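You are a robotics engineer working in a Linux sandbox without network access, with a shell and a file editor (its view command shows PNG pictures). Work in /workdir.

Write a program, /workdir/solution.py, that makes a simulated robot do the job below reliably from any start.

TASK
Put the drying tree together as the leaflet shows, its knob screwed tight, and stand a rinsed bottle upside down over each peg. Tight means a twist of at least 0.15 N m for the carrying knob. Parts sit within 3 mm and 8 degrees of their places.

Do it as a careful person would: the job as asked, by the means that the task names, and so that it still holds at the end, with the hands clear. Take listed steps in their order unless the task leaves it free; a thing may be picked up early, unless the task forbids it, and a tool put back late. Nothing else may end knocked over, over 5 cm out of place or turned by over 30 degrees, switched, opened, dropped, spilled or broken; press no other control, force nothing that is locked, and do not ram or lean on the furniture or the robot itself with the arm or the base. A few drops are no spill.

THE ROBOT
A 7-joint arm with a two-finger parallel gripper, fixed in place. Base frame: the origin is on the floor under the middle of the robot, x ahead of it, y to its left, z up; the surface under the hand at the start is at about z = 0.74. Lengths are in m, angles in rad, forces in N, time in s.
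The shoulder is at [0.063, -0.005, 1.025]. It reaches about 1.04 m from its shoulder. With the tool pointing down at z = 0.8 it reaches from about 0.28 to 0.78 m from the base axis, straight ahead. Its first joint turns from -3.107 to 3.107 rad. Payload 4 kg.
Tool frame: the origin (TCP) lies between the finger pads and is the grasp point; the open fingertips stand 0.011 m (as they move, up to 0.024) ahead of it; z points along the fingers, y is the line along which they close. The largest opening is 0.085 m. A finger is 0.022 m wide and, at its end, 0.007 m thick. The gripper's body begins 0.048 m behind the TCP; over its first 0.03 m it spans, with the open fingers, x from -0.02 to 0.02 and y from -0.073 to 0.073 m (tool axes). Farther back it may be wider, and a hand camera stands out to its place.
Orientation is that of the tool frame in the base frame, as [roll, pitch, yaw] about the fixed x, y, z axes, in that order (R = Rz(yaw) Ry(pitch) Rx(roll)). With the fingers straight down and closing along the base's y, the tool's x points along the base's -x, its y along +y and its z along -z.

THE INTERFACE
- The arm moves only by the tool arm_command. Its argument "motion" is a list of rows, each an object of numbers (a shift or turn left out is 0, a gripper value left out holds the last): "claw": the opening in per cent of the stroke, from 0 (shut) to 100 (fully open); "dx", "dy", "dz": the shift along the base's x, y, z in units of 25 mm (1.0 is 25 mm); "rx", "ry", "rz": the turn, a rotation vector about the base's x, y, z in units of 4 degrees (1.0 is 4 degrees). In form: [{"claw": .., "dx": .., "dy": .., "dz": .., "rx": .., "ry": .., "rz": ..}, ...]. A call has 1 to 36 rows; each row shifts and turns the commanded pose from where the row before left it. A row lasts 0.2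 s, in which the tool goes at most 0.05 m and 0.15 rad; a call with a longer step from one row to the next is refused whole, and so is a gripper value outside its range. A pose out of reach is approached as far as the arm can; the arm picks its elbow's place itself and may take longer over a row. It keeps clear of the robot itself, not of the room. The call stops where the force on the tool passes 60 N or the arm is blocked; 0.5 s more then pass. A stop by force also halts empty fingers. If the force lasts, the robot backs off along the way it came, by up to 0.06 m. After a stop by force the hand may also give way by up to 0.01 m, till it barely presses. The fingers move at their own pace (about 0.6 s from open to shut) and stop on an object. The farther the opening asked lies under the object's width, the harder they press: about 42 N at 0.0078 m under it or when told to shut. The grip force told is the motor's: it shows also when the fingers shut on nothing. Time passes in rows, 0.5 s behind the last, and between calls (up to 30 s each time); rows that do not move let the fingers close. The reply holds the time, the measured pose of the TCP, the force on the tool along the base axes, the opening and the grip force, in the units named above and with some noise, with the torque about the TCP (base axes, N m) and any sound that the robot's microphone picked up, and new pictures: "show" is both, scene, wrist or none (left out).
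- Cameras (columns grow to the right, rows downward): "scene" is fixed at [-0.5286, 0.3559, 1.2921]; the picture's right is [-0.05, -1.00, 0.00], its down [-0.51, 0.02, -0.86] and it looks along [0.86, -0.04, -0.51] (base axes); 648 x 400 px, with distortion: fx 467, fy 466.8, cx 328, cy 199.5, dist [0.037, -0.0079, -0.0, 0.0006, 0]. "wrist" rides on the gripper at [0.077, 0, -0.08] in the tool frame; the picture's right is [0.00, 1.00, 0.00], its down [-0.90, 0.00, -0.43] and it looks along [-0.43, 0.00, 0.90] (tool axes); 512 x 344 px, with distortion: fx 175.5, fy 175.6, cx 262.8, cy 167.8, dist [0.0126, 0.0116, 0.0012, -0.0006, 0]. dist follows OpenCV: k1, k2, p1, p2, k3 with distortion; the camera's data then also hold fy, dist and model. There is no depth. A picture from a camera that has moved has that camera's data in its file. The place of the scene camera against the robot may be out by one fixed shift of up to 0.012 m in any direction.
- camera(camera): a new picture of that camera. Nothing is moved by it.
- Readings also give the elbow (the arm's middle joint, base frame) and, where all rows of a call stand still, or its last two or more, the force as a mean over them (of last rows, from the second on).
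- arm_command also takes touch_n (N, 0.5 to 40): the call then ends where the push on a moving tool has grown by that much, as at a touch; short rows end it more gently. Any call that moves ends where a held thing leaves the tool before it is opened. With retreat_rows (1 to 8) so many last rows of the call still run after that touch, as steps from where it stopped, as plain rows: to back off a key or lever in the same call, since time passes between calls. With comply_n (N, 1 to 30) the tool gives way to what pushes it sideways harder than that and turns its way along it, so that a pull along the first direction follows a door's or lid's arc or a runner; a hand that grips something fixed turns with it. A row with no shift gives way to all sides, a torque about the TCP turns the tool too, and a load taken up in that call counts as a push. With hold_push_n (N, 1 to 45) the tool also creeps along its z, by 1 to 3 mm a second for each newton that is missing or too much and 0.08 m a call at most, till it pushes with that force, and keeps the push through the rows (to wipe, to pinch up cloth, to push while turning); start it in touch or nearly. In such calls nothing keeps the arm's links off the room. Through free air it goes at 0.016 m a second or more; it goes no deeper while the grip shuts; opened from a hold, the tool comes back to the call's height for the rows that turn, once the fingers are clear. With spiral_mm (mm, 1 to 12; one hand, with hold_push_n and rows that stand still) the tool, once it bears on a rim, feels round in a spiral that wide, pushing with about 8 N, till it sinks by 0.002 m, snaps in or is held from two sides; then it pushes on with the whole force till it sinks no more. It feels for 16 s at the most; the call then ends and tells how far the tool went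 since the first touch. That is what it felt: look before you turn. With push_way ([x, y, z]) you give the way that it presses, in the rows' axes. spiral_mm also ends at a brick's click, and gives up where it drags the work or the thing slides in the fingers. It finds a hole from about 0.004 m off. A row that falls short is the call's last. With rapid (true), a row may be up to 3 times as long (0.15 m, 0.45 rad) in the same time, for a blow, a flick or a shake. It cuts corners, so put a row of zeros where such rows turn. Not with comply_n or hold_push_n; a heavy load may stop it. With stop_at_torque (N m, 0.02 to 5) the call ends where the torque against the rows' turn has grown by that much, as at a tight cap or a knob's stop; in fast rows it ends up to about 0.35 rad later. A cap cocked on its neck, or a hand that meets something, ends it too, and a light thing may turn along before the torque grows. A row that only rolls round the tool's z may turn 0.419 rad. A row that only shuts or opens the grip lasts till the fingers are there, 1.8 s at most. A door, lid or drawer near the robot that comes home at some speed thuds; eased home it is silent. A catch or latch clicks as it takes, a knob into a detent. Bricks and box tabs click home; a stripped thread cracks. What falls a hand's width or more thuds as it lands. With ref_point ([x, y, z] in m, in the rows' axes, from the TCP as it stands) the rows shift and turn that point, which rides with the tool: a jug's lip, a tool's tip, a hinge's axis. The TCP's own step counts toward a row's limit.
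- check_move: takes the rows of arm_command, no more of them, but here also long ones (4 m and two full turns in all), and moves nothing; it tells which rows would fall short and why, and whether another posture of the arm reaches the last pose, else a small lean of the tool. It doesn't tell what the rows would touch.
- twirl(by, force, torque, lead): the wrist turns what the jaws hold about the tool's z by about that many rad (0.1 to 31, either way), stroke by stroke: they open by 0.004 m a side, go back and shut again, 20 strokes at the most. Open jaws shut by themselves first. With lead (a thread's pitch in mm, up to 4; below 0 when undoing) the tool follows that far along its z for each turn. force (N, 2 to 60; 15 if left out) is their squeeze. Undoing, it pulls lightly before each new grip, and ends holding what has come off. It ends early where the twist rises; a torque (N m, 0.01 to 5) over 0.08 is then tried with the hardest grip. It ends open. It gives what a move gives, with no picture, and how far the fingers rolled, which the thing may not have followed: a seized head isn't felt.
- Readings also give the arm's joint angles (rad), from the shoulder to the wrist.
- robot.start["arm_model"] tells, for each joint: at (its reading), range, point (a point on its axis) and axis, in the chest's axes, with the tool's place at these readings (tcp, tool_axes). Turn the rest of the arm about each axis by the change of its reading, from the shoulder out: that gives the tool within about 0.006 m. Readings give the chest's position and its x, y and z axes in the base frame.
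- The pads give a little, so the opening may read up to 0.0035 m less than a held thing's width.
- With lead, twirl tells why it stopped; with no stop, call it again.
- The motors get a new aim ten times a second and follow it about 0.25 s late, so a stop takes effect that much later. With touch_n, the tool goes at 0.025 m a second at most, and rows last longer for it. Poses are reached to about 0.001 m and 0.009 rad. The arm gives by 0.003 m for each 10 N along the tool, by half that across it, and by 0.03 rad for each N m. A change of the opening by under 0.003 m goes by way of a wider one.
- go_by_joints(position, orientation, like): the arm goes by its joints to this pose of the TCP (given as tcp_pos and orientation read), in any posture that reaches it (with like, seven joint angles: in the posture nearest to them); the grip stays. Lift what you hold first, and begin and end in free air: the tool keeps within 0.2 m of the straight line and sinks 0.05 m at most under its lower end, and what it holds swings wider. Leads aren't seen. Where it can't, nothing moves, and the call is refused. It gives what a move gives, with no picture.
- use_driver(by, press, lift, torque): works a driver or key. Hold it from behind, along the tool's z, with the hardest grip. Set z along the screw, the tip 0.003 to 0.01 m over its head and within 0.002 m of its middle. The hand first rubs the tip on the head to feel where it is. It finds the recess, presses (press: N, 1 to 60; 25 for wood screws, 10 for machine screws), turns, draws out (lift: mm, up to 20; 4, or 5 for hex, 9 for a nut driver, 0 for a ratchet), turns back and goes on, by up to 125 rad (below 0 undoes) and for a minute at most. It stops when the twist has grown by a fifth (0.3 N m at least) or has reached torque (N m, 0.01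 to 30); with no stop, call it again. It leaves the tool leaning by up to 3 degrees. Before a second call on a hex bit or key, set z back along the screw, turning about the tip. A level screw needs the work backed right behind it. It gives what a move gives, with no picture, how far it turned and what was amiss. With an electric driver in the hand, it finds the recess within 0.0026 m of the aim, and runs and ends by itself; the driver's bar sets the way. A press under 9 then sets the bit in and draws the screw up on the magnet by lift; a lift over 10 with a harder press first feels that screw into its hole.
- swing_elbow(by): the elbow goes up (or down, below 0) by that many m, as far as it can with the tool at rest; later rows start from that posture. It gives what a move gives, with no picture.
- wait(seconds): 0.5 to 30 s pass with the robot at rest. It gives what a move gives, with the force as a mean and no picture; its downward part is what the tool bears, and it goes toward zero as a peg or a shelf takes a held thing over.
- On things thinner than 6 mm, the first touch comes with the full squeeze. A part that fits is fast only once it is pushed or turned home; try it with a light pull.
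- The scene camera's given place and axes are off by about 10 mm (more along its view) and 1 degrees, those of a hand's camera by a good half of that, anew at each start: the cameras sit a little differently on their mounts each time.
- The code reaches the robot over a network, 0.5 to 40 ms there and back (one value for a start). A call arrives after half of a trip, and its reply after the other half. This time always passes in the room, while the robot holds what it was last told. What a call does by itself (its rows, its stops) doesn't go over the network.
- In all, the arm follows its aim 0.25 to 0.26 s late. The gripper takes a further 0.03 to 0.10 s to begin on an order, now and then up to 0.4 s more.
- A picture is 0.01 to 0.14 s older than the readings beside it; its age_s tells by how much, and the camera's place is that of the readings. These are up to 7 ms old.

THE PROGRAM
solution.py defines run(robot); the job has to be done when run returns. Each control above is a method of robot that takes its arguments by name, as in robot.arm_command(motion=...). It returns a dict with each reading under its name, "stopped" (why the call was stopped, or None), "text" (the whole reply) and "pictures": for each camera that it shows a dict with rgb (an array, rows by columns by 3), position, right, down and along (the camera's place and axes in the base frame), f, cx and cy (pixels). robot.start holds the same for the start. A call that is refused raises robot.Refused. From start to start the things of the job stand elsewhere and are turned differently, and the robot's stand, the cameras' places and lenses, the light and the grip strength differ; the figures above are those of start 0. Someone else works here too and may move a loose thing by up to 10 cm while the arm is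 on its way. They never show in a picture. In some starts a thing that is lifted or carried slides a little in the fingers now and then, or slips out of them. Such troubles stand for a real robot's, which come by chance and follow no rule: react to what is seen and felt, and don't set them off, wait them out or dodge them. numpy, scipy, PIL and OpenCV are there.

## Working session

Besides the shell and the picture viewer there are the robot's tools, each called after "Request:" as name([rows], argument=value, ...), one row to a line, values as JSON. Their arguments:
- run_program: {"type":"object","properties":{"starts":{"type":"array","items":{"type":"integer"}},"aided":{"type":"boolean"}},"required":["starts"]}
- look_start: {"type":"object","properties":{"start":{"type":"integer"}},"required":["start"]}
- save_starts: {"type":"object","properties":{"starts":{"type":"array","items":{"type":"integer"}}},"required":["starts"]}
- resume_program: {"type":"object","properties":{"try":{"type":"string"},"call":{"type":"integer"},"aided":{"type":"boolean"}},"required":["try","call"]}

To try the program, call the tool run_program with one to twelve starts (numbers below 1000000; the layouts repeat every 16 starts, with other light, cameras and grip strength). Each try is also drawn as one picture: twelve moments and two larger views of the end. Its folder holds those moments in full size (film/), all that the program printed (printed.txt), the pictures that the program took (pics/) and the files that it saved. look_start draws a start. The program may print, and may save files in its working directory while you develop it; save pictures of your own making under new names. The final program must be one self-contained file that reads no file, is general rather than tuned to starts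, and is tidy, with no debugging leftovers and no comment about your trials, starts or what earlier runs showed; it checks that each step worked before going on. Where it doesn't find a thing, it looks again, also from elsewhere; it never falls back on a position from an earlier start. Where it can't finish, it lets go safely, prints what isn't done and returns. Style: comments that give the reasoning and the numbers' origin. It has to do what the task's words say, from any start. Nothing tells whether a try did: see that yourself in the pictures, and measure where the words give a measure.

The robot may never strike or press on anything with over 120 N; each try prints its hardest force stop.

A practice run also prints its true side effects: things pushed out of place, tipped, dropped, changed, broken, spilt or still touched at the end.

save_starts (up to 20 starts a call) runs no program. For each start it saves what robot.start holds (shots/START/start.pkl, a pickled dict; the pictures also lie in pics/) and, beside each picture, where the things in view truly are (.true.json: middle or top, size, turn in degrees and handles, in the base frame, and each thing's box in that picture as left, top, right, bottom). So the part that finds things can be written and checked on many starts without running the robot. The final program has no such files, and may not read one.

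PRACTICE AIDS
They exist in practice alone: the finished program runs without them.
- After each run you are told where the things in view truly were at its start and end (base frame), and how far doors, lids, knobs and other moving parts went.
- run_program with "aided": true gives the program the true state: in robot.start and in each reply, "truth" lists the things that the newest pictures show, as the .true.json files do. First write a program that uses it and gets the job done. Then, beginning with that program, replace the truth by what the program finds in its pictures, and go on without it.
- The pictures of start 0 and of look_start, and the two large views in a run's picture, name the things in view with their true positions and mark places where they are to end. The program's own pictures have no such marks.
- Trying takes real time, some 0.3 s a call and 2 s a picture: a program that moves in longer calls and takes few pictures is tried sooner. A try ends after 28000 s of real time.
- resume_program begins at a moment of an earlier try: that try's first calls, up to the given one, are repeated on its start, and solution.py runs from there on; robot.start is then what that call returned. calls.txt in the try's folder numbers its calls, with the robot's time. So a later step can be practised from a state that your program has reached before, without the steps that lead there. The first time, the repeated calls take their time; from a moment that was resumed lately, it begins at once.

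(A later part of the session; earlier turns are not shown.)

```bash
cd /workdir && sed -n 1,520p solution.py
```

```text
"""Put the bottle drying tree together and stand a bottle over each peg.

The order is the leaflet's: large star, sleeve, small star, knob (screwed
tight), four lower bottles, four upper bottles.

The hand camera finds the bench, the dish and the parts, and is calibrated on
the dish. For each part a grip is chosen with which the arm can both take it
and put it in place. The part is measured again just before it is gripped, in
the fingers, and once it is let go of; it goes down its post or peg by touch.
A step that fails is tried anew from what the pictures then show.
"""
import itertools
import warnings
from collections import namedtuple
from contextlib import contextmanager, suppress
from functools import lru_cache

import cv2
import numpy as np
from scipy.ndimage import gaussian_filter1d, grey_closing, label
from scipy.sparse.csgraph import dijkstra
from scipy.spatial.transform import Rotation

# With the hand level, roll and yaw merge; the angles still give the right pose.
warnings.filterwarnings("ignore", "Gimbal lock")

# Lengths are in m and angles in rad. A pose is a 4 x 4 matrix.
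DEG = np.pi / 180
UP = np.array([0.0, 0.0, 1.0])
TABLE = 0.74  # height of the bench top, from the task


class Trouble(Exception):
    """A step did not work. The caller tries it anew or gives up."""


class Refusal(Trouble):
    """A move was not made, since no way for it was found."""


class Knock(Trouble):
    """The arm has met something where the way had seemed free."""


# --------------------------------------------------------------------------
# Poses
# --------------------------------------------------------------------------

def pose(shift=(0, 0, 0), turn=(0, 0, 0)):
    """The pose with this origin and this rotation vector."""
    T = np.eye(4)
    T[:3, :3] = cv2.Rodrigues(np.asarray(turn, float))[0]
    T[:3, 3] = shift
    return T


def yawed(angle):
    return pose(turn=UP * angle)


def shifted(T, by):
    """T (one pose or many) shifted along the base's axes."""
    T = np.array(T)
    T[..., :3, 3] += by
    return T


def apply(T, points):
    return points @ T[:3, :3].T + T[:3, 3]


def inverse(T):
    return np.linalg.inv(T)


def difference(A, B):
    """Shift and rotation vector, in base axes, that lead from A to B."""
    turn = Rotation.from_matrix(B[:3, :3] @ A[:3, :3].T).as_rotvec()
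    return np.r_[B[:3, 3] - A[:3, 3], turn]


def nudged(T, step):
    """T shifted and turned about its own origin: undoes difference()."""
    N = shifted(T, step[:3])
    N[:3, :3] = pose(turn=step[3:])[:3, :3] @ T[:3, :3]
    return N


def norm(v):
    return np.linalg.norm(v, axis=-1)


def heading(angle):
    return np.array([np.cos(angle), np.sin(angle), 0.0])


def bearing(v):
    return np.arctan2(v[1], v[0])


def lean(T):
    """Angle between a part's axis and the vertical."""
    return np.arccos(np.clip(T[2, 2], -1, 1))


def upright(T):
    """T with its axis set vertical, by the least turn."""
    return nudged(T, np.r_[0, 0, 0, np.cross(T[:3, 2], UP) / np.sinc(lean(T) / np.pi)])


def hand_pose(point, side, tilt=0.0):
    """Fingers down, camera toward the bearing side, then the fingers swung
    toward that side by tilt."""
    return pose(point, UP * side) @ pose(turn=(0, -tilt, 0)) @ np.diag([1.0, -1, -1, 1])


# --------------------------------------------------------------------------
# The parts. Their sizes were measured in close-up pictures. A part's origin
# is the middle of its underside as it stands in the finished tree, z is up,
# and x is square to its square bore.
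# --------------------------------------------------------------------------

COLLAR_TOP = 0.022  # the large star rests here
POST_TOP = 0.146  # end of the square post
STUD_TOP = 0.162  # end of the threaded stud
POST_HALF, BORE_HALF = 0.0068, 0.0075  # so a bore has 0.7 mm of play each way
DISC_TOP, PEG_TOP = 0.0075, 0.062  # a bottle stands on the disc round a peg

# A convex piece: its corners, and a cylinder (ends a and b, radius r) that
# stands for it in collision checks.
Solid = namedtuple("Solid", "points paint a b r")
# A line on a part that is seen when all of its faces (normals) are.
Crease = namedtuple("Crease", "points paint faces")
# grips: points on vertical, round stretches of that width for the fingers.
# turns: in how many ways it fits round its own axis (0: any).
# rests: the ways it can lie on the bench, as (lean, height of its origin,
# heights of level cuts that show its footprint).
Shape = namedtuple("Shape", "name paint solids creases grips width turns rests")


def circle(radius, z, at=(0, 0)):
    a = np.linspace(0, 2 * np.pi, 64 if radius > 0.05 else 24, endpoint=False)
    return np.c_[at[0] + radius * np.cos(a), at[1] + radius * np.sin(a), a * 0 + z]


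def square(half, z):
    return np.array([[half, half, z], [-half, half, z], [-half, -half, z], [half, -half, z]])


def turned(paint, profile, at=(0, 0)):
    """A piece turned about a vertical axis; profile lists (radius, z)."""
    points = np.concatenate([circle(r, z, at) for r, z in profile])
    return Solid(points, paint, (*at, profile[0][1]), (*at, profile[-1][1]),
                 max(r for r, _ in profile))


def loop(points, paint, face=UP):
    return Crease(np.r_[points, points[:1]], paint, [face])


def star_shape(name, reach, hub_height, first_arm):
    solids = [turned("green", [(0.015, 0), (0.015, hub_height - 0.0005)])]
    grips = []
    for angle in first_arm + np.arange(4) * 90 * DEG:
        x, y, _ = reach * heading(angle)
        bar = np.array(list(itertools.product((0, reach), (-0.006, 0.006), (0.001, 0.0065))))
        solids += [
            Solid(apply(yawed(angle), bar), "green", (0, 0, 0.002), (x, y, 0.002), 0.0065),
            turned("green", [(0.0155, 0.002), (0.0155, DISC_TOP)], (x, y)),
            turned("green", [(0.0075, DISC_TOP), (0.007, 0.031), (0.0055, 0.043)], (x, y)),
            turned("green", [(0.0055, 0.043), (0.0033, 0.0595), (0.002, PEG_TOP)], (x, y)),
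        ]
        # A star is held by the foot of a peg. Held by the hub, the palm would
        # meet the post long before the large star is down.
        grips.append((x, y, 0.026))
    bore = [loop(square(BORE_HALF, hub_height), "dark")]
    return Shape(name, "green", solids, bore, grips, 0.015, 4, [(0, 0, [0.004])])


def dish_shape():
    foot, top = square(POST_HALF, COLLAR_TOP), square(POST_HALF, POST_TOP)
    solids = [
        turned("grey", [(0.110, 0), (0.115, 0.018)]),
        turned("steel", [(0.026, 0.007), (0.020, COLLAR_TOP - 0.001)]),
        Solid(np.r_[foot, top], "dark", (0, 0, COLLAR_TOP), (0, 0, POST_TOP), 0.0096),
        turned("steel", [(0.0037, POST_TOP), (0.0037, STUD_TOP)]),
    ]
    creases = [Crease(top[[k - 1, k]], "steel", [heading(k * 90 * DEG), UP]) for k in range(4)]
    return Shape("drip dish", "grey", solids, creases, [], 0, 4, [])


DISH = dish_shape()
# The leaflet's view from above has the small star's pegs between those of the
# large one; the bores are set so that this follows by itself.
LARGE_STAR = star_shape("large peg star", 0.086, 0.030, 45 * DEG)
SMALL_STAR = star_shape("small peg star", 0.044, 0.025, 0.0)
SLEEVE = Shape(
    "spacer sleeve", "white", [turned("white", [(0.014, 0.0005), (0.014, 0.0695)])],
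    [loop(square(BORE_HALF, 0.07), "dark"), loop(square(BORE_HALF, 0), "dark", -UP)],
    [(0, 0, 0.060)], 0.028, 4,
    [(0, 0, [0.004, 0.035, 0.066]), (90 * DEG, 0.014, [0.014])])
KNOB = Shape(
    "carrying knob", "red",
    [turned("red", [(0.013, 0), (0.013, 0.064), (0.011, 0.0685)])], [],
    [(0, 0, 0.057)], 0.026, 0,
    [(0, 0, [0.004, 0.035, 0.064]), (90 * DEG, 0.013, [0.013])])
# A bottle's origin is its mouth. Lying in a tray, its axis is 23.5 mm up.
NECK = 0.027
BOTTLE = Shape(
    "bottle", "blue",
    [turned("blue", [(0.0136, 0), (0.0133, 0.0215)]),
     turned("blue", [(0.0133, 0.0215), (0.0198, 0.038), (0.0198, 0.1065), (0.0163, 0.1104)])], [],
    [(0, 0, 0.088)], 0.040, 0,
    [(90 * DEG, 0.0235, [0.0235]), (0, 0, [0.042, 0.07, 0.10]),
     (180 * DEG, 0.110, [0.008, 0.04, 0.068])])

# The leaflet's steps 2 to 5, each with the height at which the part comes to
# rest: the collar, plus the 30 mm hub, the 70 mm sleeve and the 25 mm hub in
# turn. The knob stands on the start of its thread until it is screwed down.
THREAD = 0.007
STACK = [(LARGE_STAR, COLLAR_TOP), (SLEEVE, 0.052), (SMALL_STAR, 0.122), (KNOB, 0.147 + THREAD)]
KIT = [(LARGE_STAR, 1), (SMALL_STAR, 1), (BOTTLE, 8), (KNOB, 1), (SLEEVE, 1)]


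def length(shape):
    return shape.solids[0].a[2] + shape.solids[-1].b[2]


class Thing:
    """One part in the room, and the pose T at which it was last seen."""

    def __init__(self, shape, T):
        self.shape, self.T = shape, T
        self.place = None  # its place in the tree, once it has been put there

    def middle(self):
        return apply(self.T, UP * length(self.shape) / 2)

    def lies(self):
        return 45 * DEG < lean(self.T) < 135 * DEG

    def reversed(self):
        """Its pose if its two ends had been mistaken for each other."""
        return self.T @ pose(UP * length(self.shape), (np.pi, 0, 0))


# --------------------------------------------------------------------------
# The hand, in tool axes: from the task's figures and a side view of it.
# --------------------------------------------------------------------------

STROKE = 0.085


def fingertip(width):
    """How far the tips stand ahead of the TCP. They swing on 57 mm links,
    from 11 mm when open to about 24 mm when shut."""
    return np.sqrt(0.057 ** 2 - (width / 2 - 0.005) ** 2) - 0.033


def hand_links(width):
    """Bars in the y-z plane: (one end, other end, half thickness, half width)."""
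    h, tip = width / 2, fingertip(width)
    inner, outer = (h + 0.007, tip - 0.045), (h + 0.023, tip - 0.043)
    knuckle = (0.054 + 0.22 * h, -0.052 - 0.35 * h)
    finger = [
        ((h + 0.0035, tip - 0.0035), (h + 0.0035, tip - 0.036), 0.0035, 0.011),
        ((h + 0.008, tip - 0.016), (h + 0.009, tip - 0.040), 0.004, 0.008),
        (inner, outer, 0.007, 0.0135),
        (outer, knuckle, 0.007, 0.0135),
        (knuckle, (0.034, -0.080), 0.007, 0.007),
        (inner, (0.013, -0.075), 0.007, 0.0195),
    ]
    other = [((-a[0], a[1]), (-b[0], b[1]), t, w) for a, b, t, w in finger]
    body = [((-0.026, -0.071), (0.026, -0.071), 0.015, 0.020),
            ((-0.020, -0.095), (0.020, -0.095), 0.018, 0.037)]
    return finger + other + body


def hand_boxes(width):
    """The corners of each link."""
    boxes = []
    for a, b, t, w in hand_links(width):
        a, b = np.array(a), np.array(b)
        e = t * (b - a) / norm(b - a)
        n = np.array([-e[1], e[0]])
        boxes.append(np.array([(x, *(end + side * n)) for x in (-w, w)
                               for end in (a - e, b + e) for side in (-1, 1)]))
    return boxes


@lru_cache
def hand_balls(width):
    """Balls (x, y, z, radius) that fill the hand and the wrist."""
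    balls = []
    for a, b, t, w in hand_links(width):
        steps = int(np.ceil(norm(np.subtract(b, a)) / (2.2 * t))) + 1
        for y, z in np.linspace(a, b, steps):
            for x in np.linspace(t - w, w - t, int(np.ceil(w / t - 0.3))):
                balls.append((x, y, z, 1.15 * t))
    balls += [(0, 0, z, 0.041) for z in np.arange(-0.12, -0.27, -0.028)]
    balls += [(0, 0, -0.31, 0.062)]  # wrist joint
    balls += [(0.083, 0, -0.09, 0.024), (0.055, 0, -0.10, 0.012)]  # camera on its stalk
    balls += [(0.056, y, -0.135, 0.022) for y in (-0.028, 0, 0.028)]  # housing above it
    balls += [(-0.046, 0, z, 0.017) for z in (-0.078, -0.10)]  # plug at the back
    return np.array(balls)


def part_balls(shape):
    """Balls that fill a part, in its own axes."""
    balls = []
    for solid in shape.solids:
        a, b = np.array(solid.a), np.array(solid.b)
        inset = min(0.5, 0.8 * solid.r / norm(b - a))
        for s in np.linspace(inset, 1 - inset, int(norm(b - a) / (1.5 * solid.r)) + 1):
            balls.append((*(a + s * (b - a)), solid.r))
    return np.array(balls)


# --------------------------------------------------------------------------
# Seeing. Everything is measured with the hand camera, by laying the outline
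# of a part's model over the edges in one or more pictures.
# --------------------------------------------------------------------------

# Weights of red, green and blue in which a paint may be brighter than what
# lies round it. Bare steel mirrors the room, and white in shade is darker than
# the dish, so their edges may go either way. White is redder than a bottle.
CONTRAST = {"green": [(-1, 1, 0)], "blue": [(-1, 0, 1)], "red": [(1, -1, 0)],
            "grey": [(-0.7, 0, 1)], "dark": [(0, -1, 0)], "steel": [(0, 1, 0), (0, -1, 0)],
            "white": [(-0.3, 0, 1), (0.3, 0, -1), (1, 0, -1)]}
# Edge points lie 2 px apart and are good to about 0.3 px, but neighbours err
# alike. This figure weighs them against what is known beforehand.
EDGE_NOISE = 1.2
FREE = 1.0  # spread of a coordinate that is not known beforehand

# Points on an outline (base axes), the outward normals there (picture axes)
# and the paint of each.
Outline = namedtuple("Outline", "points normals paints")


def tool_pose(reply):
    T = pose(reply["tcp_pos"])
    T[:3, :3] = Rotation.from_euler("xyz", reply["orientation"]).as_matrix()
    return T


def fill(image, corners, value):
    """Paint the convex hull of these picture points."""
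    hull = cv2.convexHull(np.round(np.clip(corners, -4000, 4000) * 8).astype(np.int32))
    cv2.fillConvexPoly(image, hull, value, cv2.LINE_8, 3)


def pick(image, q, outside=0):
    """The pixels of an image at picture points q."""
    col, row = np.round(np.clip(q, -1, 10000)).astype(int).T
    inside = (col >= 0) & (col < image.shape[1]) & (row >= 0) & (row < image.shape[0])
    values = np.full(len(q), outside, image.dtype)
    values[inside] = image[row[inside], col[inside]]
    return values


def white_gains(rgb):
    """Gains that take out the colour cast. The black hand, which is the
    darkest tenth of a picture, gives them roughly; then walls, floor and paper
    can be told from wood, which is two thirds redder, and give them closely."""
    pixels = rgb.reshape(-1, 3).astype(float) + 1
    grey = pixels[pixels.sum(1) <= np.percentile(pixels.sum(1), 10)]
    for _ in range(4):
        gains = 1 / np.median(grey / grey.mean(1, keepdims=True), axis=0)
        top, low = (pixels * gains).max(1), (pixels * gains).min(1)
        chosen = (top < 1.22 * low) & (low > 60) & (pixels.max(1) < 245)
        if chosen.sum() > 2000:
            grey = pixels[chosen]
    return gains


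class View:
    """One picture of the hand camera, freed of distortion and colour cast."""

    def __init__(self, reply, eye):
        picture = reply["pictures"]["wrist"]
        self.eye, self.tool, self.width = eye, tool_pose(reply), reply["gripper_width"]
        self.given = pose(picture["position"])
        self.given[:3, :3] = np.array([picture[k] for k in ("right", "down", "along")]).T
        self.f = np.array([picture["f"], picture.get("fy", picture["f"])])
        self.centre = np.array([picture["cx"], picture["cy"]])
        K = np.eye(3)
        K[[0, 1], [0, 1]], K[:2, 2] = self.f, self.centre
        rows, cols = picture["rgb"].shape[:2]
        x, y = cv2.initUndistortRectifyMap(K, np.array(picture.get("dist", np.zeros(5))), None,
                                           K, (cols, rows), cv2.CV_32FC1)
        # Overexposed pixels have no cast; the cap keeps them white.
        rgb = np.minimum(picture["rgb"] * eye.gains, 255 * eye.gains.min()).astype(np.float32)
        self.rgb = cv2.remap(rgb, x, y, cv2.INTER_CUBIC, borderMode=cv2.BORDER_REPLICATE)
        self.framed = (x > 3) & (x < cols - 4) & (y > 3) & (y < rows - 4)
        r, g, b = np.moveaxis(np.maximum(cv2.GaussianBlur(self.rgb, (0, 0), 0.7), 0) + 4, 2, 0)
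        # Ratios of the channels, so that light and shade matter little.
        even = abs(2 * g - r - b) < 0.25 * g
        self.masks = {
            "green": (g > 1.25 * r) & (g > 1.08 * b) & (g > 22),
            "blue": (b > 1.3 * r) & (b > 1.08 * g) & (b > 45),
            # Glare turns red into pink, which is bluer than wood.
            "red": ((r > 1.9 * g) & (r > 1.7 * b) | (r > 1.15 * g) & (b > g) & (r > b)) & (r > 35),
            "white": (r < 1.22 * b) & (b < 1.3 * r) & even & (g > 55),
            "wood": (r > 1.13 * g) & (r < 1.6 * g) & (g > 1.08 * b) & (g < 1.7 * b) & (r > 45),
        }
        # What may lie just inside a part's outline: anything that stands on the
        # dish, and white that the wood's light has tinted by up to a third.
        self.insides = {**self.masks, "grey": ~self.masks["wood"],
                        "white": (r < 1.33 * b) & (b < 1.3 * r) & even & (g > 55)}
        self.guessed = {}
        self.behind_load = np.zeros_like(self.framed)
        self.place()

    def place(self):
        """Apply the camera's mounting error, and mask what the hand hides."""
        self.camera = self.given @ self.eye.mount
        self.origin = self.camera[:3, 3]
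        hand = np.zeros(self.framed.shape, np.uint8)
        for box in hand_boxes(self.width):
            fill(hand, self.project(apply(self.tool, box))[0], 1)
        # Until the mount is known, the hand may be some 15 px from there.
        margin = 5 if self.eye.calibrated else 31
        self.open = self.framed & (cv2.dilate(hand, np.ones((margin, margin))) == 0)

    def project(self, points):
        """Picture points and depths. Points behind the lens fall far outside."""
        local = (points - self.origin) @ self.camera[:3, :3]
        depth = local[..., 2]
        return local[..., :2] / np.maximum(depth, 1e-3)[..., None] * self.f + self.centre, depth

    def cut(self, paint, xs, ys, height):
        """A paint's mask as seen on a level plane, and where that is in view."""
        grid = np.stack(np.broadcast_arrays(xs[None], ys[:, None], TABLE + height), -1)
        q = np.clip(self.project(grid)[0], -9, 9999).astype(np.float32)
        seen = cv2.remap(np.uint8(self.open & ~self.behind_load), q, None, cv2.INTER_NEAREST) > 0
        return cv2.remap(self.masks[paint].astype(np.float32), q, None, cv2.INTER_LINEAR), seen

    def cover(self, thing, others):
        """Per pixel, how near another thing comes that could hide this one.
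        Against the same paint no edge shows, so that counts as hiding too."""
        pieces = []
        for other in others:
            for solid in other.shape.solids if other is not thing else ():
                q, depth = self.project(apply(other.T, solid.points))
                if solid.paint != "grey" and depth.min() > 0.01:
                    pieces.append((0.0 if solid.paint == thing.shape.paint else depth.min(), q))
        nearest = np.full(self.open.shape, 9.0, np.float32)
        for depth, q in sorted(pieces, key=lambda piece: -piece[0]):
            fill(nearest, q, float(depth))
        return cv2.erode(nearest, np.ones((5, 5)))

    def outline(self, thing, cover, creases=True):
        """The points of a thing's outline that this picture should show."""
        lines, own = [], {}
        for solid in thing.shape.solids:
            points = apply(thing.T, solid.points)
            q, depth = self.project(points)
            if depth.min() > 0.01 and solid.paint in (thing.shape.paint, creases and "dark"):
                fill(own.setdefault(solid.paint, np.zeros(cover.shape, np.uint8)), q, 1)
                hull = cv2.convexHull(q.astype(np.float32), returnPoints=False)[:, 0]
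                lines.append((points[np.r_[hull, hull[0]]], solid.paint, True))
        for crease in thing.shape.creases if creases else ():
            points = apply(thing.T, crease.points)
            sight = self.origin - points.mean(0)
            facing = np.array(crease.faces) @ thing.T[:3, :3].T @ sight / norm(sight)
            if facing.min() > 0.12 and self.project(points)[1].min() > 0.01:
                lines.append((points, crease.paint, False))
        found = [(np.zeros((0, 3)), np.zeros((0, 2)), np.zeros(0, str))]
        for points, paint, is_hull in lines:
            q = self.project(points)[0]
            sides = np.diff(q, axis=0)
            lengths = norm(sides) + 1e-9
            ends = np.r_[0, np.cumsum(lengths)]
            along = np.arange(1, min(ends[-1], 4000), 2.0)
            k = np.searchsorted(ends, along) - 1
            part = (along - ends[k]) / lengths[k]
            samples = points[k] + part[:, None] * (points[k + 1] - points[k])
            normals = sides[k, ::-1] * (1, -1) / lengths[k, None]
            at, depth = self.project(samples)
            normals[np.sum(normals * (at - q[:-1].mean(0)), 1) < -0.1] *= -1
            keep = pick(self.open, at) & (pick(cover, at) > depth)
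            if is_hull:
                keep &= pick(own[paint], at + 2 * normals) == 0
            else:  # corners are rounded by the blur
                keep &= np.minimum(part, 1 - part) * lengths[k] > 1.5
            found.append((samples[keep], normals[keep], np.full(keep.sum(), paint)))
        return Outline(*map(np.concatenate, zip(*found)))

    def edges(self, outline, reach):
        """How far along its normal each point's edge lies (px; NaN: none)."""
        step = 0.25 if reach < 5 else 0.5
        offsets = np.arange(-reach - 2, reach + 2.01, step)
        at = self.project(outline.points)[0]
        probes = at[:, None] + offsets[None, :, None] * outline.normals[:, None]
        fall = np.zeros(probes.shape[:2])
        for paint in set(outline.paints):
            rows = outline.paints == paint
            profile = cv2.remap(self.rgb, np.float32(probes[rows]), None, cv2.INTER_LINEAR,
                                borderMode=cv2.BORDER_REPLICATE)
            slope = -gaussian_filter1d(profile, 2.5, axis=1, order=1) / step
            fall[rows] = np.max(slope @ np.transpose(CONTRAST[paint]), axis=2)
        before, here, after = fall[:, :-2], fall[:, 1:-1], fall[:, 2:]
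        inner = offsets[1:-1]
        # The steepest fall wins, a near one sooner than a far one. Grain
        # alone stays under about 3 grey levels per pixel.
        peak = (here >= before) & (here >= after) & (here > 4) & (abs(inner) <= reach)
        best = np.argmax(peak * here * np.exp(-0.5 * (inner / reach) ** 2), axis=1)
        rows = np.arange(len(best))
        a, b, c = before[rows, best], here[rows, best], after[rows, best]
        fine = 0.5 * (a - c) / np.minimum(a - 2 * b + c, -1e-6)
        return np.where(peak[rows, best], inner[best] + step * np.clip(fine, -1, 1), np.nan)

    def slopes(self, outline):
        """Change of each point's place along its normal (px) per m of shift."""
        at, depth = self.project(outline.points)
        n = outline.normals
        local = np.c_[n * self.f, -np.sum(n * (at - self.centre), 1)] / depth[:, None]
        return local @ self.camera[:3, :3].T

    def match(self, thing, others):
```

Request:
run_program(starts=[20012,21021,22030,23039,24048,25057,26066,27075,28084,29093,30102,31111])

```text
start 20012: the program ran to its end; ended at 924 s after 379 calls; force stops 0; side effects: none; picture: runs/032_start20012/film.png
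truly, at the start (base frame, m): drip dish middle [0.382, 0.29, 0.821], turned -45.0 degrees; large peg star middle [0.257, 0.674, 0.771], turned -51.0 degrees; spacer sleeve middle [0.594, 0.15, 0.775], turned 141.0 degrees; small peg star middle [0.406, 0.576, 0.771], turned 126.0 degrees; rinsed bottle middle [0.097, 0.526, 0.764], turned -54.0 degrees; rinsed bottle middle [0.132, 0.478, 0.764], turned -54.0 degrees; rinsed bottle middle [0.168, 0.429, 0.764], turned -54.0 degrees; rinsed bottle middle [0.203, 0.381, 0.764], turned -54.0 degrees; rinsed bottle middle [0.476, 0.114, 0.764], turned -49.0 degrees; rinsed bottle middle [0.515, 0.069, 0.764], turned -49.0 degrees; rinsed bottle middle [0.555, 0.024, 0.764], turned -49.0 degrees; rinsed bottle middle [0.594, -0.022, 0.764], turned -49.0 degrees; carrying knob middle [0.356, 0.11, 0.774], turned 151.0 degrees; bottle tray middle [0.15, 0.454, 0.747], turned -54.0 degrees; strainer cup middle [-0.113, 0.672, 0.771], turned -45.0 degrees; tap spigot middle [-0.067, 0.718, 0.774], turned -45.0 degrees
truly, at the end (base frame, m): drip dish middle [0.382, 0.29, 0.821], turned -45.0 degrees; large peg star middle [0.382, 0.291, 0.793], turned -44.0 degrees; spacer sleeve middle [0.382, 0.29, 0.827], turned 135.0 degrees; small peg star middle [0.382, 0.29, 0.893], turned 136.0 degrees; rinsed bottle middle [0.297, 0.288, 0.825], turned -141.0 degrees; rinsed bottle middle [0.383, 0.206, 0.825], turned 27.0 degrees; rinsed bottle middle [0.351, 0.261, 0.925], turned 33.0 degrees; rinsed bottle middle [0.352, 0.32, 0.925], turned -107.0 degrees; rinsed bottle middle [0.414, 0.26, 0.925], turned 11.0 degrees; rinsed bottle middle [0.413, 0.322, 0.925], turned -13.0 degrees; rinsed bottle middle [0.382, 0.377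, 0.825], turned -142.0 degrees; rinsed bottle middle [0.467, 0.293, 0.825], turned 32.0 degrees; carrying knob middle [0.382, 0.29, 0.921], turned 120.0 degrees; bottle tray middle [0.15, 0.454, 0.747], turned -54.0 degrees; strainer cup middle [-0.113, 0.672, 0.771], turned -45.0 degrees; tap spigot middle [-0.067, 0.718, 0.774], turned -45.0 degrees
The tree and its bottles are up.

start 21021: the program ran to its end; ended at 927 s after 379 calls; force stops 0; side effects: none; picture: runs/032_start21021/film.png
truly, at the start (base frame, m): drip dish middle [0.398, -0.033, 0.821], turned -90.0 degrees; large peg star middle [0.583, 0.294, 0.771], turned -46.0 degrees; spacer sleeve middle [0.504, -0.185, 0.775], turned -172.0 degrees; small peg star middle [0.611, 0.038, 0.771], turned 13.0 degrees; rinsed bottle middle [0.347, 0.383, 0.764], turned -90.0 degrees; rinsed bottle middle [0.348, 0.323, 0.764], turned -90.0 degrees; rinsed bottle middle [0.348, 0.263, 0.764], turned -90.0 degrees; rinsed bottle middle [0.349, 0.203, 0.764], turned -90.0 degrees; rinsed bottle middle [0.368, -0.21, 0.764], turned -90.0 degrees; rinsed bottle middle [0.368, -0.27, 0.764], turned -90.0 degrees; rinsed bottle middle [0.368, -0.33, 0.764], turned -90.0 degrees; rinsed bottle middle [0.368, -0.39, 0.764], turned -90.0 degrees; carrying knob middle [0.488, -0.36, 0.774], turned 62.0 degrees; drying tree leaflet middle [0.632, -0.282, 0.873], turned -90.0 degrees; bottle tray middle [0.368, -0.3, 0.747], turned -90.0 degrees; bottle tray middle [0.348, 0.293, 0.747], turned -90.0 degrees
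truly, at the end (base frame, m): drip dish middle [0.398, -0.034, 0.821], turned -90.0 degrees; large peg star middle [0.399, -0.033, 0.793], turned -91.0 degrees; spacer sleeve middle [0.398, -0.034, 0.827], turned 179.0 degrees; small peg star middle [0.399, -0.034, 0.893], turned -1.0 degrees; rinsed bottle middle [0.339, 0.028, 0.825], turned -171.0 degrees; rinsed bottle middle [0.337, -0.092, 0.825], turned -6.0 degrees; rinsed bottle middle [0.354, -0.034, 0.925], turned -16.0 degrees; rinsed bottle middle [0.399, 0.011, 0.925], turned -150.0 degrees; rinsed bottle middle [0.398, -0.078, 0.925], turned -29.0 degrees; rinsed bottle middle [0.442, -0.034, 0.925], turned 160.0 degrees; rinsed bottle middle [0.461, 0.027, 0.825], turned 178.0 degrees; rinsed bottle middle [0.459, -0.095, 0.825], turned -11.0 degrees; carrying knob middle [0.398, -0.034, 0.921], turned 30.0 degrees; drying tree leaflet middle [0.632, -0.282, 0.873], turned -90.0 degrees
The tree and its bottles are up.

start 22030: the program ran to its end; ended at 899 s after 380 calls; force stops 0; side effects: none; picture: runs/032_start22030/film.png
truly, at the start (base frame, m): drip dish middle [0.344, 0.436, 0.821], turned -42.0 degrees; large peg star middle [0.213, 0.833, 0.771], turned 85.0 degrees; spacer sleeve middle [0.642, 0.255, 0.775], turned 78.0 degrees; small peg star middle [0.457, 0.69, 0.771], turned 176.0 degrees; rinsed bottle middle [0.018, 0.72, 0.764], turned -52.0 degrees; rinsed bottle middle [0.055, 0.673, 0.764], turned -52.0 degrees; rinsed bottle middle [0.092, 0.626, 0.764], turned -52.0 degrees; rinsed bottle middle [0.129, 0.579, 0.764], turned -52.0 degrees; rinsed bottle middle [0.473, 0.267, 0.764], turned -50.0 degrees; rinsed bottle middle [0.511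, 0.221, 0.764], turned -50.0 degrees; rinsed bottle middle [0.55, 0.175, 0.764], turned -50.0 degrees; rinsed bottle middle [0.588, 0.13, 0.764], turned -50.0 degrees; carrying knob middle [0.579, 0.335, 0.774], turned 26.0 degrees; bottle tray middle [0.531, 0.198, 0.747], turned -50.0 degrees
truly, at the end (base frame, m): drip dish middle [0.344, 0.436, 0.821], turned -42.0 degrees; large peg star middle [0.344, 0.436, 0.793], turned 140.0 degrees; spacer sleeve middle [0.345, 0.435, 0.827], turned 139.0 degrees; small peg star middle [0.345, 0.435, 0.893], turned 139.0 degrees; rinsed bottle middle [0.351, 0.351, 0.825], turned -5.0 degrees; rinsed bottle middle [0.336, 0.523, 0.825], turned -105.0 degrees; rinsed bottle middle [0.43, 0.443, 0.825], turned 41.0 degrees; rinsed bottle middle [0.259, 0.428, 0.825], turned -116.0 degrees; rinsed bottle middle [0.376, 0.407, 0.925], turned 17.0 degrees; rinsed bottle middle [0.311, 0.466, 0.925], turned -118.0 degrees; rinsed bottle middle [0.316, 0.402, 0.925], turned 4.0 degrees; rinsed bottle middle [0.374, 0.467, 0.925], turned -48.0 degrees; carrying knob middle [0.344, 0.436, 0.921], turned -1.0 degrees
The tree and its bottles are up.

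start 23039: the program ran to its end; ended at 1112 s after 479 calls; force stops 0; side effects: none; picture: runs/032_start23039/film.png
truly, at the start (base frame, m): drip dish middle [0.403, -0.131, 0.821], turned -86.0 degrees; large peg star middle [0.624, 0.26, 0.771], turned -76.0 degrees; spacer sleeve middle [0.488, -0.352, 0.775], turned 72.0 degrees; small peg star middle [0.625, 0.065, 0.771], turned -180.0 degrees; rinsed bottle middle [0.422, 0.249, 0.764], turned -88.0 degrees; rinsed bottle middle [0.424, 0.189, 0.764], turned -88.0 degrees; rinsed bottle middle [0.426, 0.129, 0.764], turned -88.0 degrees; rinsed bottle middle [0.428, 0.069, 0.764], turned -88.0 degrees; rinsed bottle middle [0.368, -0.31, 0.764], turned -90.0 degrees; rinsed bottle middle [0.368, -0.37, 0.764], turned -90.0 degrees; rinsed bottle middle [0.368, -0.43, 0.764], turned -90.0 degrees; rinsed bottle middle [0.368, -0.49, 0.764], turned -90.0 degrees; carrying knob middle [0.322, -0.594, 0.774], turned 170.0 degrees; drying tree leaflet middle [0.641, -0.405, 0.873], turned -90.0 degrees; bottle tray middle [0.368, -0.4, 0.747], turned -90.0 degrees
truly, at the end (base frame, m): drip dish middle [0.403, -0.131, 0.821], turned -86.0 degrees; large peg star middle [0.403, -0.131, 0.793], turned -86.0 degrees; small peg star middle [0.403, -0.131, 0.893], turned -176.0 degrees; rinsed bottle middle [0.347, -0.197, 0.825], turned -22.0 degrees; rinsed bottle middle [0.36, -0.134, 0.925], turned -25.0 degrees; rinsed bottle middle [0.407, -0.174, 0.925], turned -15.0 degrees; rinsed bottle middle [0.401, -0.087, 0.925], turned -160.0 degrees; rinsed bottle middle [0.446, -0.128, 0.925], turned -56.0 degrees; rinsed bottle middle [0.458, -0.067, 0.825], turned 161.0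 degrees; rinsed bottle middle [0.339, -0.075, 0.825], turned 162.0 degrees; rinsed bottle middle [0.468, -0.188, 0.825], turned -26.0 degrees; carrying knob middle [0.403, -0.131, 0.921], turned 135.0 degrees; drying tree leaflet middle [0.641, -0.405, 0.873], turned -90.0 degrees; bottle tray middle [0.368, -0.4, 0.747], turned -90.0 degrees
The tree and its bottles are up.

start 24048: the program ran to its end; ended at 1049 s after 448 calls; force stops 0; side effects: none; picture: runs/032_start24048/film.png
truly, at the start (base frame, m): drip dish middle [0.311, 0.361, 0.821], turned -45.0 degrees; large peg star middle [0.203, 0.646, 0.771], turned -65.0 degrees; spacer sleeve middle [0.593, 0.169, 0.775], turned 123.0 degrees; small peg star middle [0.437, 0.526, 0.771], turned -61.0 degrees; rinsed bottle middle [-0.031, 0.601, 0.764], turned -46.0 degrees; rinsed bottle middle [0.011, 0.558, 0.764], turned -46.0 degrees; rinsed bottle middle [0.052, 0.515, 0.764], turned -46.0 degrees; rinsed bottle middle [0.094, 0.472, 0.764], turned -46.0 degrees; rinsed bottle middle [0.408, 0.157, 0.764], turned -36.0 degrees; rinsed bottle middle [0.457, 0.122, 0.764], turned -36.0 degrees; rinsed bottle middle [0.505, 0.086, 0.764], turned -36.0 degrees; rinsed bottle middle [0.553, 0.05, 0.764], turned -36.0 degrees; carrying knob middle [0.527, 0.267, 0.774], turned -148.0 degrees; bottle tray middle [0.481, 0.104, 0.747], turned -36.0 degrees; drying tree leaflet middle [0.669, 0.308, 0.873], turned -45.0 degrees
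truly, at the end (base frame, m): drip dish middle [0.311, 0.361, 0.821], turned -45.0 degrees; large peg star middle [0.311, 0.361, 0.793], turned -45.0 degrees; spacer sleeve middle [0.311, 0.361, 0.827], turned 134.0 degrees; small peg star middle [0.311, 0.361, 0.893], turned -44.0 degrees; rinsed bottle middle [0.309, 0.447, 0.825], turned -119.0 degrees; rinsed bottle middle [0.311, 0.275, 0.825], turned 27.0 degrees; rinsed bottle middle [0.397, 0.362, 0.825], turned 30.0 degrees; rinsed bottle middle [0.341, 0.392, 0.925], turned -81.0 degrees; rinsed bottle middle [0.343, 0.33, 0.925], turned -5.0 degrees; rinsed bottle middle [0.28, 0.392, 0.925], turned -137.0 degrees; rinsed bottle middle [0.28, 0.33, 0.925], turned -3.0 degrees; rinsed bottle middle [0.224, 0.36, 0.825], turned -126.0 degrees; carrying knob middle [0.311, 0.361, 0.921], turned -153.0 degrees; bottle tray middle [0.482, 0.102, 0.747], turned -37.0 degrees; drying tree leaflet middle [0.669, 0.308, 0.873], turned -45.0 degrees
The tree and its bottles are up.

start 25057: the program ran to its end; ended at 887 s after 370 calls; force stops 0; side effects: none; picture: runs/032_start25057/film.png
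truly, at the start (base frame, m): drip dish middle [0.443, 0.279, 0.821], turned -51.0 degrees; large peg star middle [0.283, 0.683, 0.771], turned -132.0 degrees; spacer sleeve middle [0.67, 0.18, 0.775], turned 142.0 degrees; small peg star middle [0.429, 0.576, 0.771], turned -131.0 degrees; rinsed bottle middle [0.128, 0.565, 0.764], turned -44.0 degrees; rinsed bottle middle [0.171, 0.524, 0.764], turned -44.0 degrees; rinsed bottle middle [0.215, 0.483, 0.764], turned -44.0 degrees; rinsed bottle middle [0.258, 0.441, 0.764], turned -44.0 degrees; rinsed bottle middle [0.55, 0.101, 0.764], turned -44.0 degrees; rinsed bottle middle [0.593, 0.059, 0.764], turned -44.0 degrees; rinsed bottle middle [0.636, 0.017, 0.764], turned -44.0 degrees; rinsed bottle middle [0.679, -0.025, 0.764], turned -44.0 degrees; carrying knob middle [0.756, 0.052, 0.774], turned 53.0 degrees; bottle tray middle [0.614, 0.038, 0.747], turned -44.0 degrees; drying tree leaflet middle [0.81, 0.237, 0.873], turned -45.0 degrees
truly, at the end (base frame, m): drip dish middle [0.443, 0.279, 0.821], turned -51.0 degrees; large peg star middle [0.443, 0.279, 0.793], turned -142.0 degrees; spacer sleeve middle [0.443, 0.279, 0.827], turned 128.0 degrees; small peg star middle [0.443, 0.28, 0.893], turned -142.0 degrees; rinsed bottle middle [0.358, 0.289, 0.825], turned -128.0 degrees; rinsed bottle middle [0.433, 0.193, 0.825], turned 17.0 degrees; rinsed bottle middle [0.41, 0.251, 0.925], turned -95.0 degrees; rinsed bottle middle [0.414, 0.313, 0.925], turned -125.0 degrees; rinsed bottle middle [0.47, 0.244, 0.925], turned 6.0 degrees; rinsed bottle middle [0.478, 0.306, 0.925], turned -36.0 degrees; rinsed bottle middle [0.454, 0.364, 0.825], turned -126.0 degrees; rinsed bottle middle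 [0.528, 0.27, 0.825], turned 21.0 degrees; carrying knob middle [0.443, 0.279, 0.921], turned 120.0 degrees; bottle tray middle [0.615, 0.038, 0.747], turned -44.0 degrees
The tree and its bottles are up.

start 26066: the program ran to its end; ended at 957 s after 411 calls; force stops 0; side effects: none; picture: runs/032_start26066/film.png
truly, at the start (base frame, m): drip dish middle [0.402, 0.081, 0.821], turned 174.0 degrees; large peg star middle [0.577, 0.461, 0.771], turned 156.0 degrees; spacer sleeve middle [0.581, 0.059, 0.775], turned -7.0 degrees; small peg star middle [0.619, 0.241, 0.771], turned 162.0 degrees; rinsed bottle middle [0.372, 0.468, 0.764], turned -87.0 degrees; rinsed bottle middle [0.375, 0.409, 0.764], turned -87.0 degrees; rinsed bottle middle [0.378, 0.349, 0.764], turned -87.0 degrees; rinsed bottle middle [0.381, 0.289, 0.764], turned -87.0 degrees; rinsed bottle middle [0.376, -0.157, 0.764], turned -72.0 degrees; rinsed bottle middle [0.394, -0.214, 0.764], turned -72.0 degrees; rinsed bottle middle [0.413, -0.272, 0.764], turned -72.0 degrees; rinsed bottle middle [0.431, -0.329, 0.764], turned -72.0 degrees; carrying knob middle [0.678, 0.119, 0.774], turned 165.0 degrees; drying tree leaflet middle [0.641, -0.205, 0.873], turned -90.0 degrees; bottle tray middle [0.404, -0.243, 0.747], turned -72.0 degrees
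truly, at the end (base frame, m): drip dish middle [0.401, 0.081, 0.821], turned 175.0 degrees; large peg star middle [0.401, 0.082, 0.793], turned 175.0 degrees; spacer sleeve middle [0.401, 0.081, 0.827], turned -6.0 degrees; small peg star middle [0.401, 0.081, 0.893], turned 175.0 degrees; rinsed bottle middle [0.465, 0.137, 0.825], turned -142.0 degrees; rinsed bottle middle [0.335, 0.027, 0.825], turned 1.0 degrees; rinsed bottle middle [0.346, 0.147, 0.825], turned -151.0 degrees; rinsed bottle middle [0.357, 0.084, 0.925], turned -161.0 degrees; rinsed bottle middle [0.397, 0.037, 0.925], turned -13.0 degrees; rinsed bottle middle [0.405, 0.126, 0.925], turned -165.0 degrees; rinsed bottle middle [0.445, 0.078, 0.925], turned 26.0 degrees; rinsed bottle middle [0.456, 0.016, 0.825], turned 4.0 degrees; carrying knob middle [0.401, 0.081, 0.921], turned 100.0 degrees; drying tree leaflet middle [0.641, -0.205, 0.873], turned -90.0 degrees; bottle tray middle [0.404, -0.243, 0.747], turned -72.0 degrees
The tree and its bottles are up.

start 27075: the program ran to its end; ended at 1161 s after 448 calls; force stops 0; side effects: none; picture: runs/032_start27075/film.png
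truly, at the start (base frame, m): drip dish middle [0.302, 0.338, 0.821], turned -44.0 degrees; large peg star middle [0.225, 0.753, 0.771], turned 129.0 degrees; spacer sleeve middle [0.475, 0.295, 0.775], turned -66.0 degrees; small peg star middle [0.377, 0.608, 0.771], turned -82.0 degrees; rinsed bottle middle [0.042, 0.59, 0.764], turned -46.0 degrees; rinsed bottle middle [0.084, 0.547, 0.764], turned -46.0 degrees; rinsed bottle middle [0.125, 0.503, 0.764], turned -46.0 degrees; rinsed bottle middle [0.167, 0.46, 0.764], turned -46.0 degrees; rinsed bottle middle [0.434, 0.193, 0.764], turned -47.0 degrees; rinsed bottle middle [0.474, 0.149, 0.764], turned -47.0 degrees; rinsed bottle middle [0.515, 0.105, 0.764], turned -47.0 degrees; rinsed bottle middle [0.556, 0.061, 0.764], turned -47.0 degrees; carrying knob middle [0.425, 0.48, 0.774], turned -155.0 degrees; drying tree leaflet middle [0.659, 0.308, 0.873], turned -45.0 degrees; bottle tray middle [0.495, 0.127, 0.747], turned -47.0 degrees
truly, at the end (base frame, m): drip dish middle [0.302, 0.338, 0.821], turned -44.0 degrees; large peg star middle [0.302, 0.338, 0.793], turned 47.0 degrees; spacer sleeve middle [0.302, 0.338, 0.827], turned -44.0 degrees; small peg star middle [0.302, 0.339, 0.893], turned -133.0 degrees; rinsed bottle middle [0.299, 0.423, 0.825], turned -111.0 degrees; rinsed bottle middle [0.306, 0.252, 0.825], turned 24.0 degrees; rinsed bottle middle [0.388, 0.342, 0.825], turned 30.0 degrees; rinsed bottle middle [0.333, 0.372, 0.925], turned 64.0 degrees; rinsed bottle middle [0.334, 0.307, 0.925], turned 1.0 degrees; rinsed bottle middle [0.27, 0.369, 0.925], turned -147.0 degrees; rinsed bottle middle [0.272, 0.307, 0.925], turned 0.0 degrees; rinsed bottle middle [0.217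, 0.334, 0.825], turned -140.0 degrees; carrying knob middle [0.302, 0.338, 0.921], turned 146.0 degrees; drying tree leaflet middle [0.659, 0.308, 0.873], turned -45.0 degrees; bottle tray middle [0.495, 0.127, 0.747], turned -47.0 degrees
The tree and its bottles are up.

start 28084: the program ran to its end; ended at 1009 s after 417 calls; force stops 0; side effects: none; picture: runs/032_start28084/film.png
truly, at the start (base frame, m): drip dish middle [0.4, 0.373, 0.821], turned -45.0 degrees; large peg star middle [0.289, 0.784, 0.771], turned -26.0 degrees; spacer sleeve middle [0.54, 0.507, 0.775], turned 125.0 degrees; small peg star middle [0.485, 0.629, 0.771], turned -2.0 degrees; rinsed bottle middle [0.114, 0.638, 0.764], turned -55.0 degrees; rinsed bottle middle [0.148, 0.589, 0.764], turned -55.0 degrees; rinsed bottle middle [0.183, 0.539, 0.764], turned -55.0 degrees; rinsed bottle middle [0.217, 0.49, 0.764], turned -55.0 degrees; rinsed bottle middle [0.528, 0.254, 0.764], turned -49.0 degrees; rinsed bottle middle [0.567, 0.208, 0.764], turned -49.0 degrees; rinsed bottle middle [0.607, 0.163, 0.764], turned -49.0 degrees; rinsed bottle middle [0.646, 0.117, 0.764], turned -49.0 degrees; carrying knob middle [0.744, 0.1, 0.774], turned -139.0 degrees; bottle tray middle [0.166, 0.564, 0.747], turned -55.0 degrees
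truly, at the end (base frame, m): drip dish middle [0.4, 0.373, 0.821], turned -45.0 degrees; large peg star middle [0.4, 0.373, 0.793], turned -133.0 degrees; spacer sleeve middle [0.4, 0.374, 0.827], turned 136.0 degrees; small peg star middle [0.4, 0.374, 0.893], turned -45.0 degrees; rinsed bottle middle [0.396, 0.46, 0.825], turned -124.0 degrees; rinsed bottle middle [0.485, 0.377, 0.825], turned 31.0 degrees; rinsed bottle middle [0.43, 0.406, 0.925], turned -66.0 degrees; rinsed bottle middle [0.431, 0.344, 0.925], turned 12.0 degrees; rinsed bottle middle [0.369, 0.405, 0.925], turned -108.0 degrees; rinsed bottle middle [0.368, 0.343, 0.925], turned -7.0 degrees; rinsed bottle middle [0.314, 0.37, 0.825], turned -121.0 degrees; rinsed bottle middle [0.402, 0.288, 0.825], turned 26.0 degrees; carrying knob middle [0.4, 0.373, 0.921], turned -85.0 degrees; bottle tray middle [0.165, 0.564, 0.747], turned -55.0 degrees
Trouble: the hand touched something on its way to the spacer sleeve
The tree and its bottles are up.

start 29093: the program ran to its end; ended at 884 s after 369 calls; force stops 0; side effects: none; picture: runs/032_start29093/film.png
truly, at the start (base frame, m): drip dish middle [0.416, -0.015, 0.821], turned -92.0 degrees; large peg star middle [0.586, 0.366, 0.771], turned -93.0 degrees; spacer sleeve middle [0.605, -0.012, 0.775], turned -25.0 degrees; small peg star middle [0.652, 0.191, 0.771], turned 86.0 degrees; rinsed bottle middle [0.385, 0.401, 0.764], turned -100.0 degrees; rinsed bottle middle [0.375, 0.341, 0.764], turned -100.0 degrees; rinsed bottle middle [0.365, 0.282, 0.764], turned -100.0 degrees; rinsed bottle middle [0.355, 0.223, 0.764], turned -100.0 degrees; rinsed bottle middle [0.386, -0.19, 0.764],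 turned -88.0 degrees; rinsed bottle middle [0.389, -0.25, 0.764], turned -88.0 degrees; rinsed bottle middle [0.391, -0.31, 0.764], turned -88.0 degrees; rinsed bottle middle [0.393, -0.37, 0.764], turned -88.0 degrees; carrying knob middle [0.505, -0.25, 0.774], turned -80.0 degrees; bottle tray middle [0.39, -0.28, 0.747], turned -88.0 degrees; drying tree leaflet middle [0.645, -0.305, 0.873], turned -90.0 degrees
truly, at the end (base frame, m): drip dish middle [0.416, -0.015, 0.821], turned -92.0 degrees; large peg star middle [0.416, -0.015, 0.793], turned -91.0 degrees; spacer sleeve middle [0.416, -0.016, 0.827], turned -1.0 degrees; small peg star middle [0.416, -0.016, 0.893], turned 89.0 degrees; rinsed bottle middle [0.475, -0.076, 0.825], turned -14.0 degrees; rinsed bottle middle [0.356, 0.048, 0.825], turned -161.0 degrees; rinsed bottle middle [0.46, -0.017, 0.925], turned 174.0 degrees; rinsed bottle middle [0.416, 0.027, 0.925], turned -156.0 degrees; rinsed bottle middle [0.416, -0.06, 0.925], turned -27.0 degrees; rinsed bottle middle [0.373, -0.015, 0.925], turned -47.0 degrees; rinsed bottle middle [0.354, -0.073, 0.825], turned -24.0 degrees; rinsed bottle middle [0.478, 0.044, 0.825], turned -160.0 degrees; carrying knob middle [0.416, -0.015, 0.921], turned -102.0 degrees; bottle tray middle [0.389, -0.278, 0.747], turned -88.0 degrees; drying tree leaflet middle [0.645, -0.305, 0.873], turned -90.0 degrees
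The tree and its bottles are up.

start 30102: the program ran to its end; ended at 894 s after 382 calls; force stops 0; side effects: none; picture: runs/032_start30102/film.png
truly, at the start (base frame, m): drip dish middle [0.346, 0.467, 0.821], turned -45.0 degrees; large peg star middle [0.294, 0.777, 0.771], turned -96.0 degrees; spacer sleeve middle [0.504, 0.39, 0.775], turned 72.0 degrees; small peg star middle [0.468, 0.651, 0.771], turned -64.0 degrees; rinsed bottle middle [0.064, 0.708, 0.764], turned -58.0 degrees; rinsed bottle middle [0.095, 0.657, 0.764], turned -58.0 degrees; rinsed bottle middle [0.127, 0.606, 0.764], turned -58.0 degrees; rinsed bottle middle [0.158, 0.555, 0.764], turned -58.0 degrees; rinsed bottle middle [0.431, 0.29, 0.764], turned -44.0 degrees; rinsed bottle middle [0.474, 0.248, 0.764], turned -44.0 degrees; rinsed bottle middle [0.517, 0.207, 0.764], turned -44.0 degrees; rinsed bottle middle [0.56, 0.165, 0.764], turned -44.0 degrees; carrying knob middle [0.656, 0.088, 0.774], turned -161.0 degrees; bottle tray middle [0.495, 0.228, 0.747], turned -44.0 degrees
truly, at the end (base frame, m): drip dish middle [0.346, 0.467, 0.821], turned -45.0 degrees; large peg star middle [0.346, 0.467, 0.793], turned -44.0 degrees; spacer sleeve middle [0.346, 0.467, 0.827], turned 46.0 degrees; small peg star middle [0.346, 0.467, 0.893], turned -44.0 degrees; rinsed bottle middle [0.348, 0.383, 0.825], turned -17.0 degrees; rinsed bottle middle [0.346, 0.551, 0.825], turned -113.0 degrees; rinsed bottle middle [0.431, 0.469, 0.825], turned 38.0 degrees; rinsed bottle middle [0.26, 0.464, 0.825], turned -112.0 degrees; rinsed bottle middle [0.378, 0.437, 0.925], turned 24.0 degrees; rinsed bottle middle [0.316, 0.499, 0.925],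 turned -112.0 degrees; rinsed bottle middle [0.315, 0.436, 0.925], turned 1.0 degrees; rinsed bottle middle [0.376, 0.499, 0.925], turned -44.0 degrees; carrying knob middle [0.346, 0.467, 0.921], turned -111.0 degrees; bottle tray middle [0.495, 0.228, 0.747], turned -44.0 degrees
The tree and its bottles are up.

start 31111: the program ran to its end; ended at 912 s after 373 calls; force stops 0; side effects: none; picture: runs/032_start31111/film.png
truly, at the start (base frame, m): drip dish middle [0.453, 0.361, 0.821], turned -45.0 degrees; large peg star middle [0.283, 0.715, 0.771], turned -144.0 degrees; spacer sleeve middle [0.726, -0.032, 0.775], turned -101.0 degrees; small peg star middle [0.477, 0.59, 0.771], turned 22.0 degrees; rinsed bottle middle [0.109, 0.611, 0.764], turned -46.0 degrees; rinsed bottle middle [0.151, 0.568, 0.764], turned -46.0 degrees; rinsed bottle middle [0.192, 0.524, 0.764], turned -46.0 degrees; rinsed bottle middle [0.233, 0.481, 0.764], turned -46.0 degrees; rinsed bottle middle [0.522, 0.187, 0.764], turned -47.0 degrees; rinsed bottle middle [0.563, 0.143, 0.764], turned -47.0 degrees; rinsed bottle middle [0.603, 0.099, 0.764], turned -47.0 degrees; rinsed bottle middle [0.644, 0.055, 0.764], turned -47.0 degrees; carrying knob middle [0.7, 0.189, 0.774], turned -1.0 degrees; bottle tray middle [0.172, 0.546, 0.747], turned -46.0 degrees
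truly, at the end (base frame, m): drip dish middle [0.453, 0.36, 0.821], turned -45.0 degrees; large peg star middle [0.452, 0.36, 0.793], turned -135.0 degrees; spacer sleeve middle [0.453, 0.361, 0.827], turned -45.0 degrees; small peg star middle [0.453, 0.361, 0.893], turned 45.0 degrees; rinsed bottle middle [0.537, 0.361, 0.825], turned 29.0 degrees; rinsed bottle middle [0.367, 0.362, 0.825], turned -112.0 degrees; rinsed bottle middle [0.483, 0.393, 0.925], turned -67.0 degrees; rinsed bottle middle [0.483, 0.33, 0.925], turned 0.0 degrees; rinsed bottle middle [0.423, 0.393, 0.925], turned -99.0 degrees; rinsed bottle middle [0.421, 0.331, 0.925], turned -11.0 degrees; rinsed bottle middle [0.452, 0.276, 0.825], turned -25.0 degrees; rinsed bottle middle [0.453, 0.447, 0.825], turned -121.0 degrees; carrying knob middle [0.453, 0.36, 0.921], turned -39.0 degrees; bottle tray middle [0.172, 0.546, 0.747], turned -46.0 degrees
The tree and its bottles are up.
```

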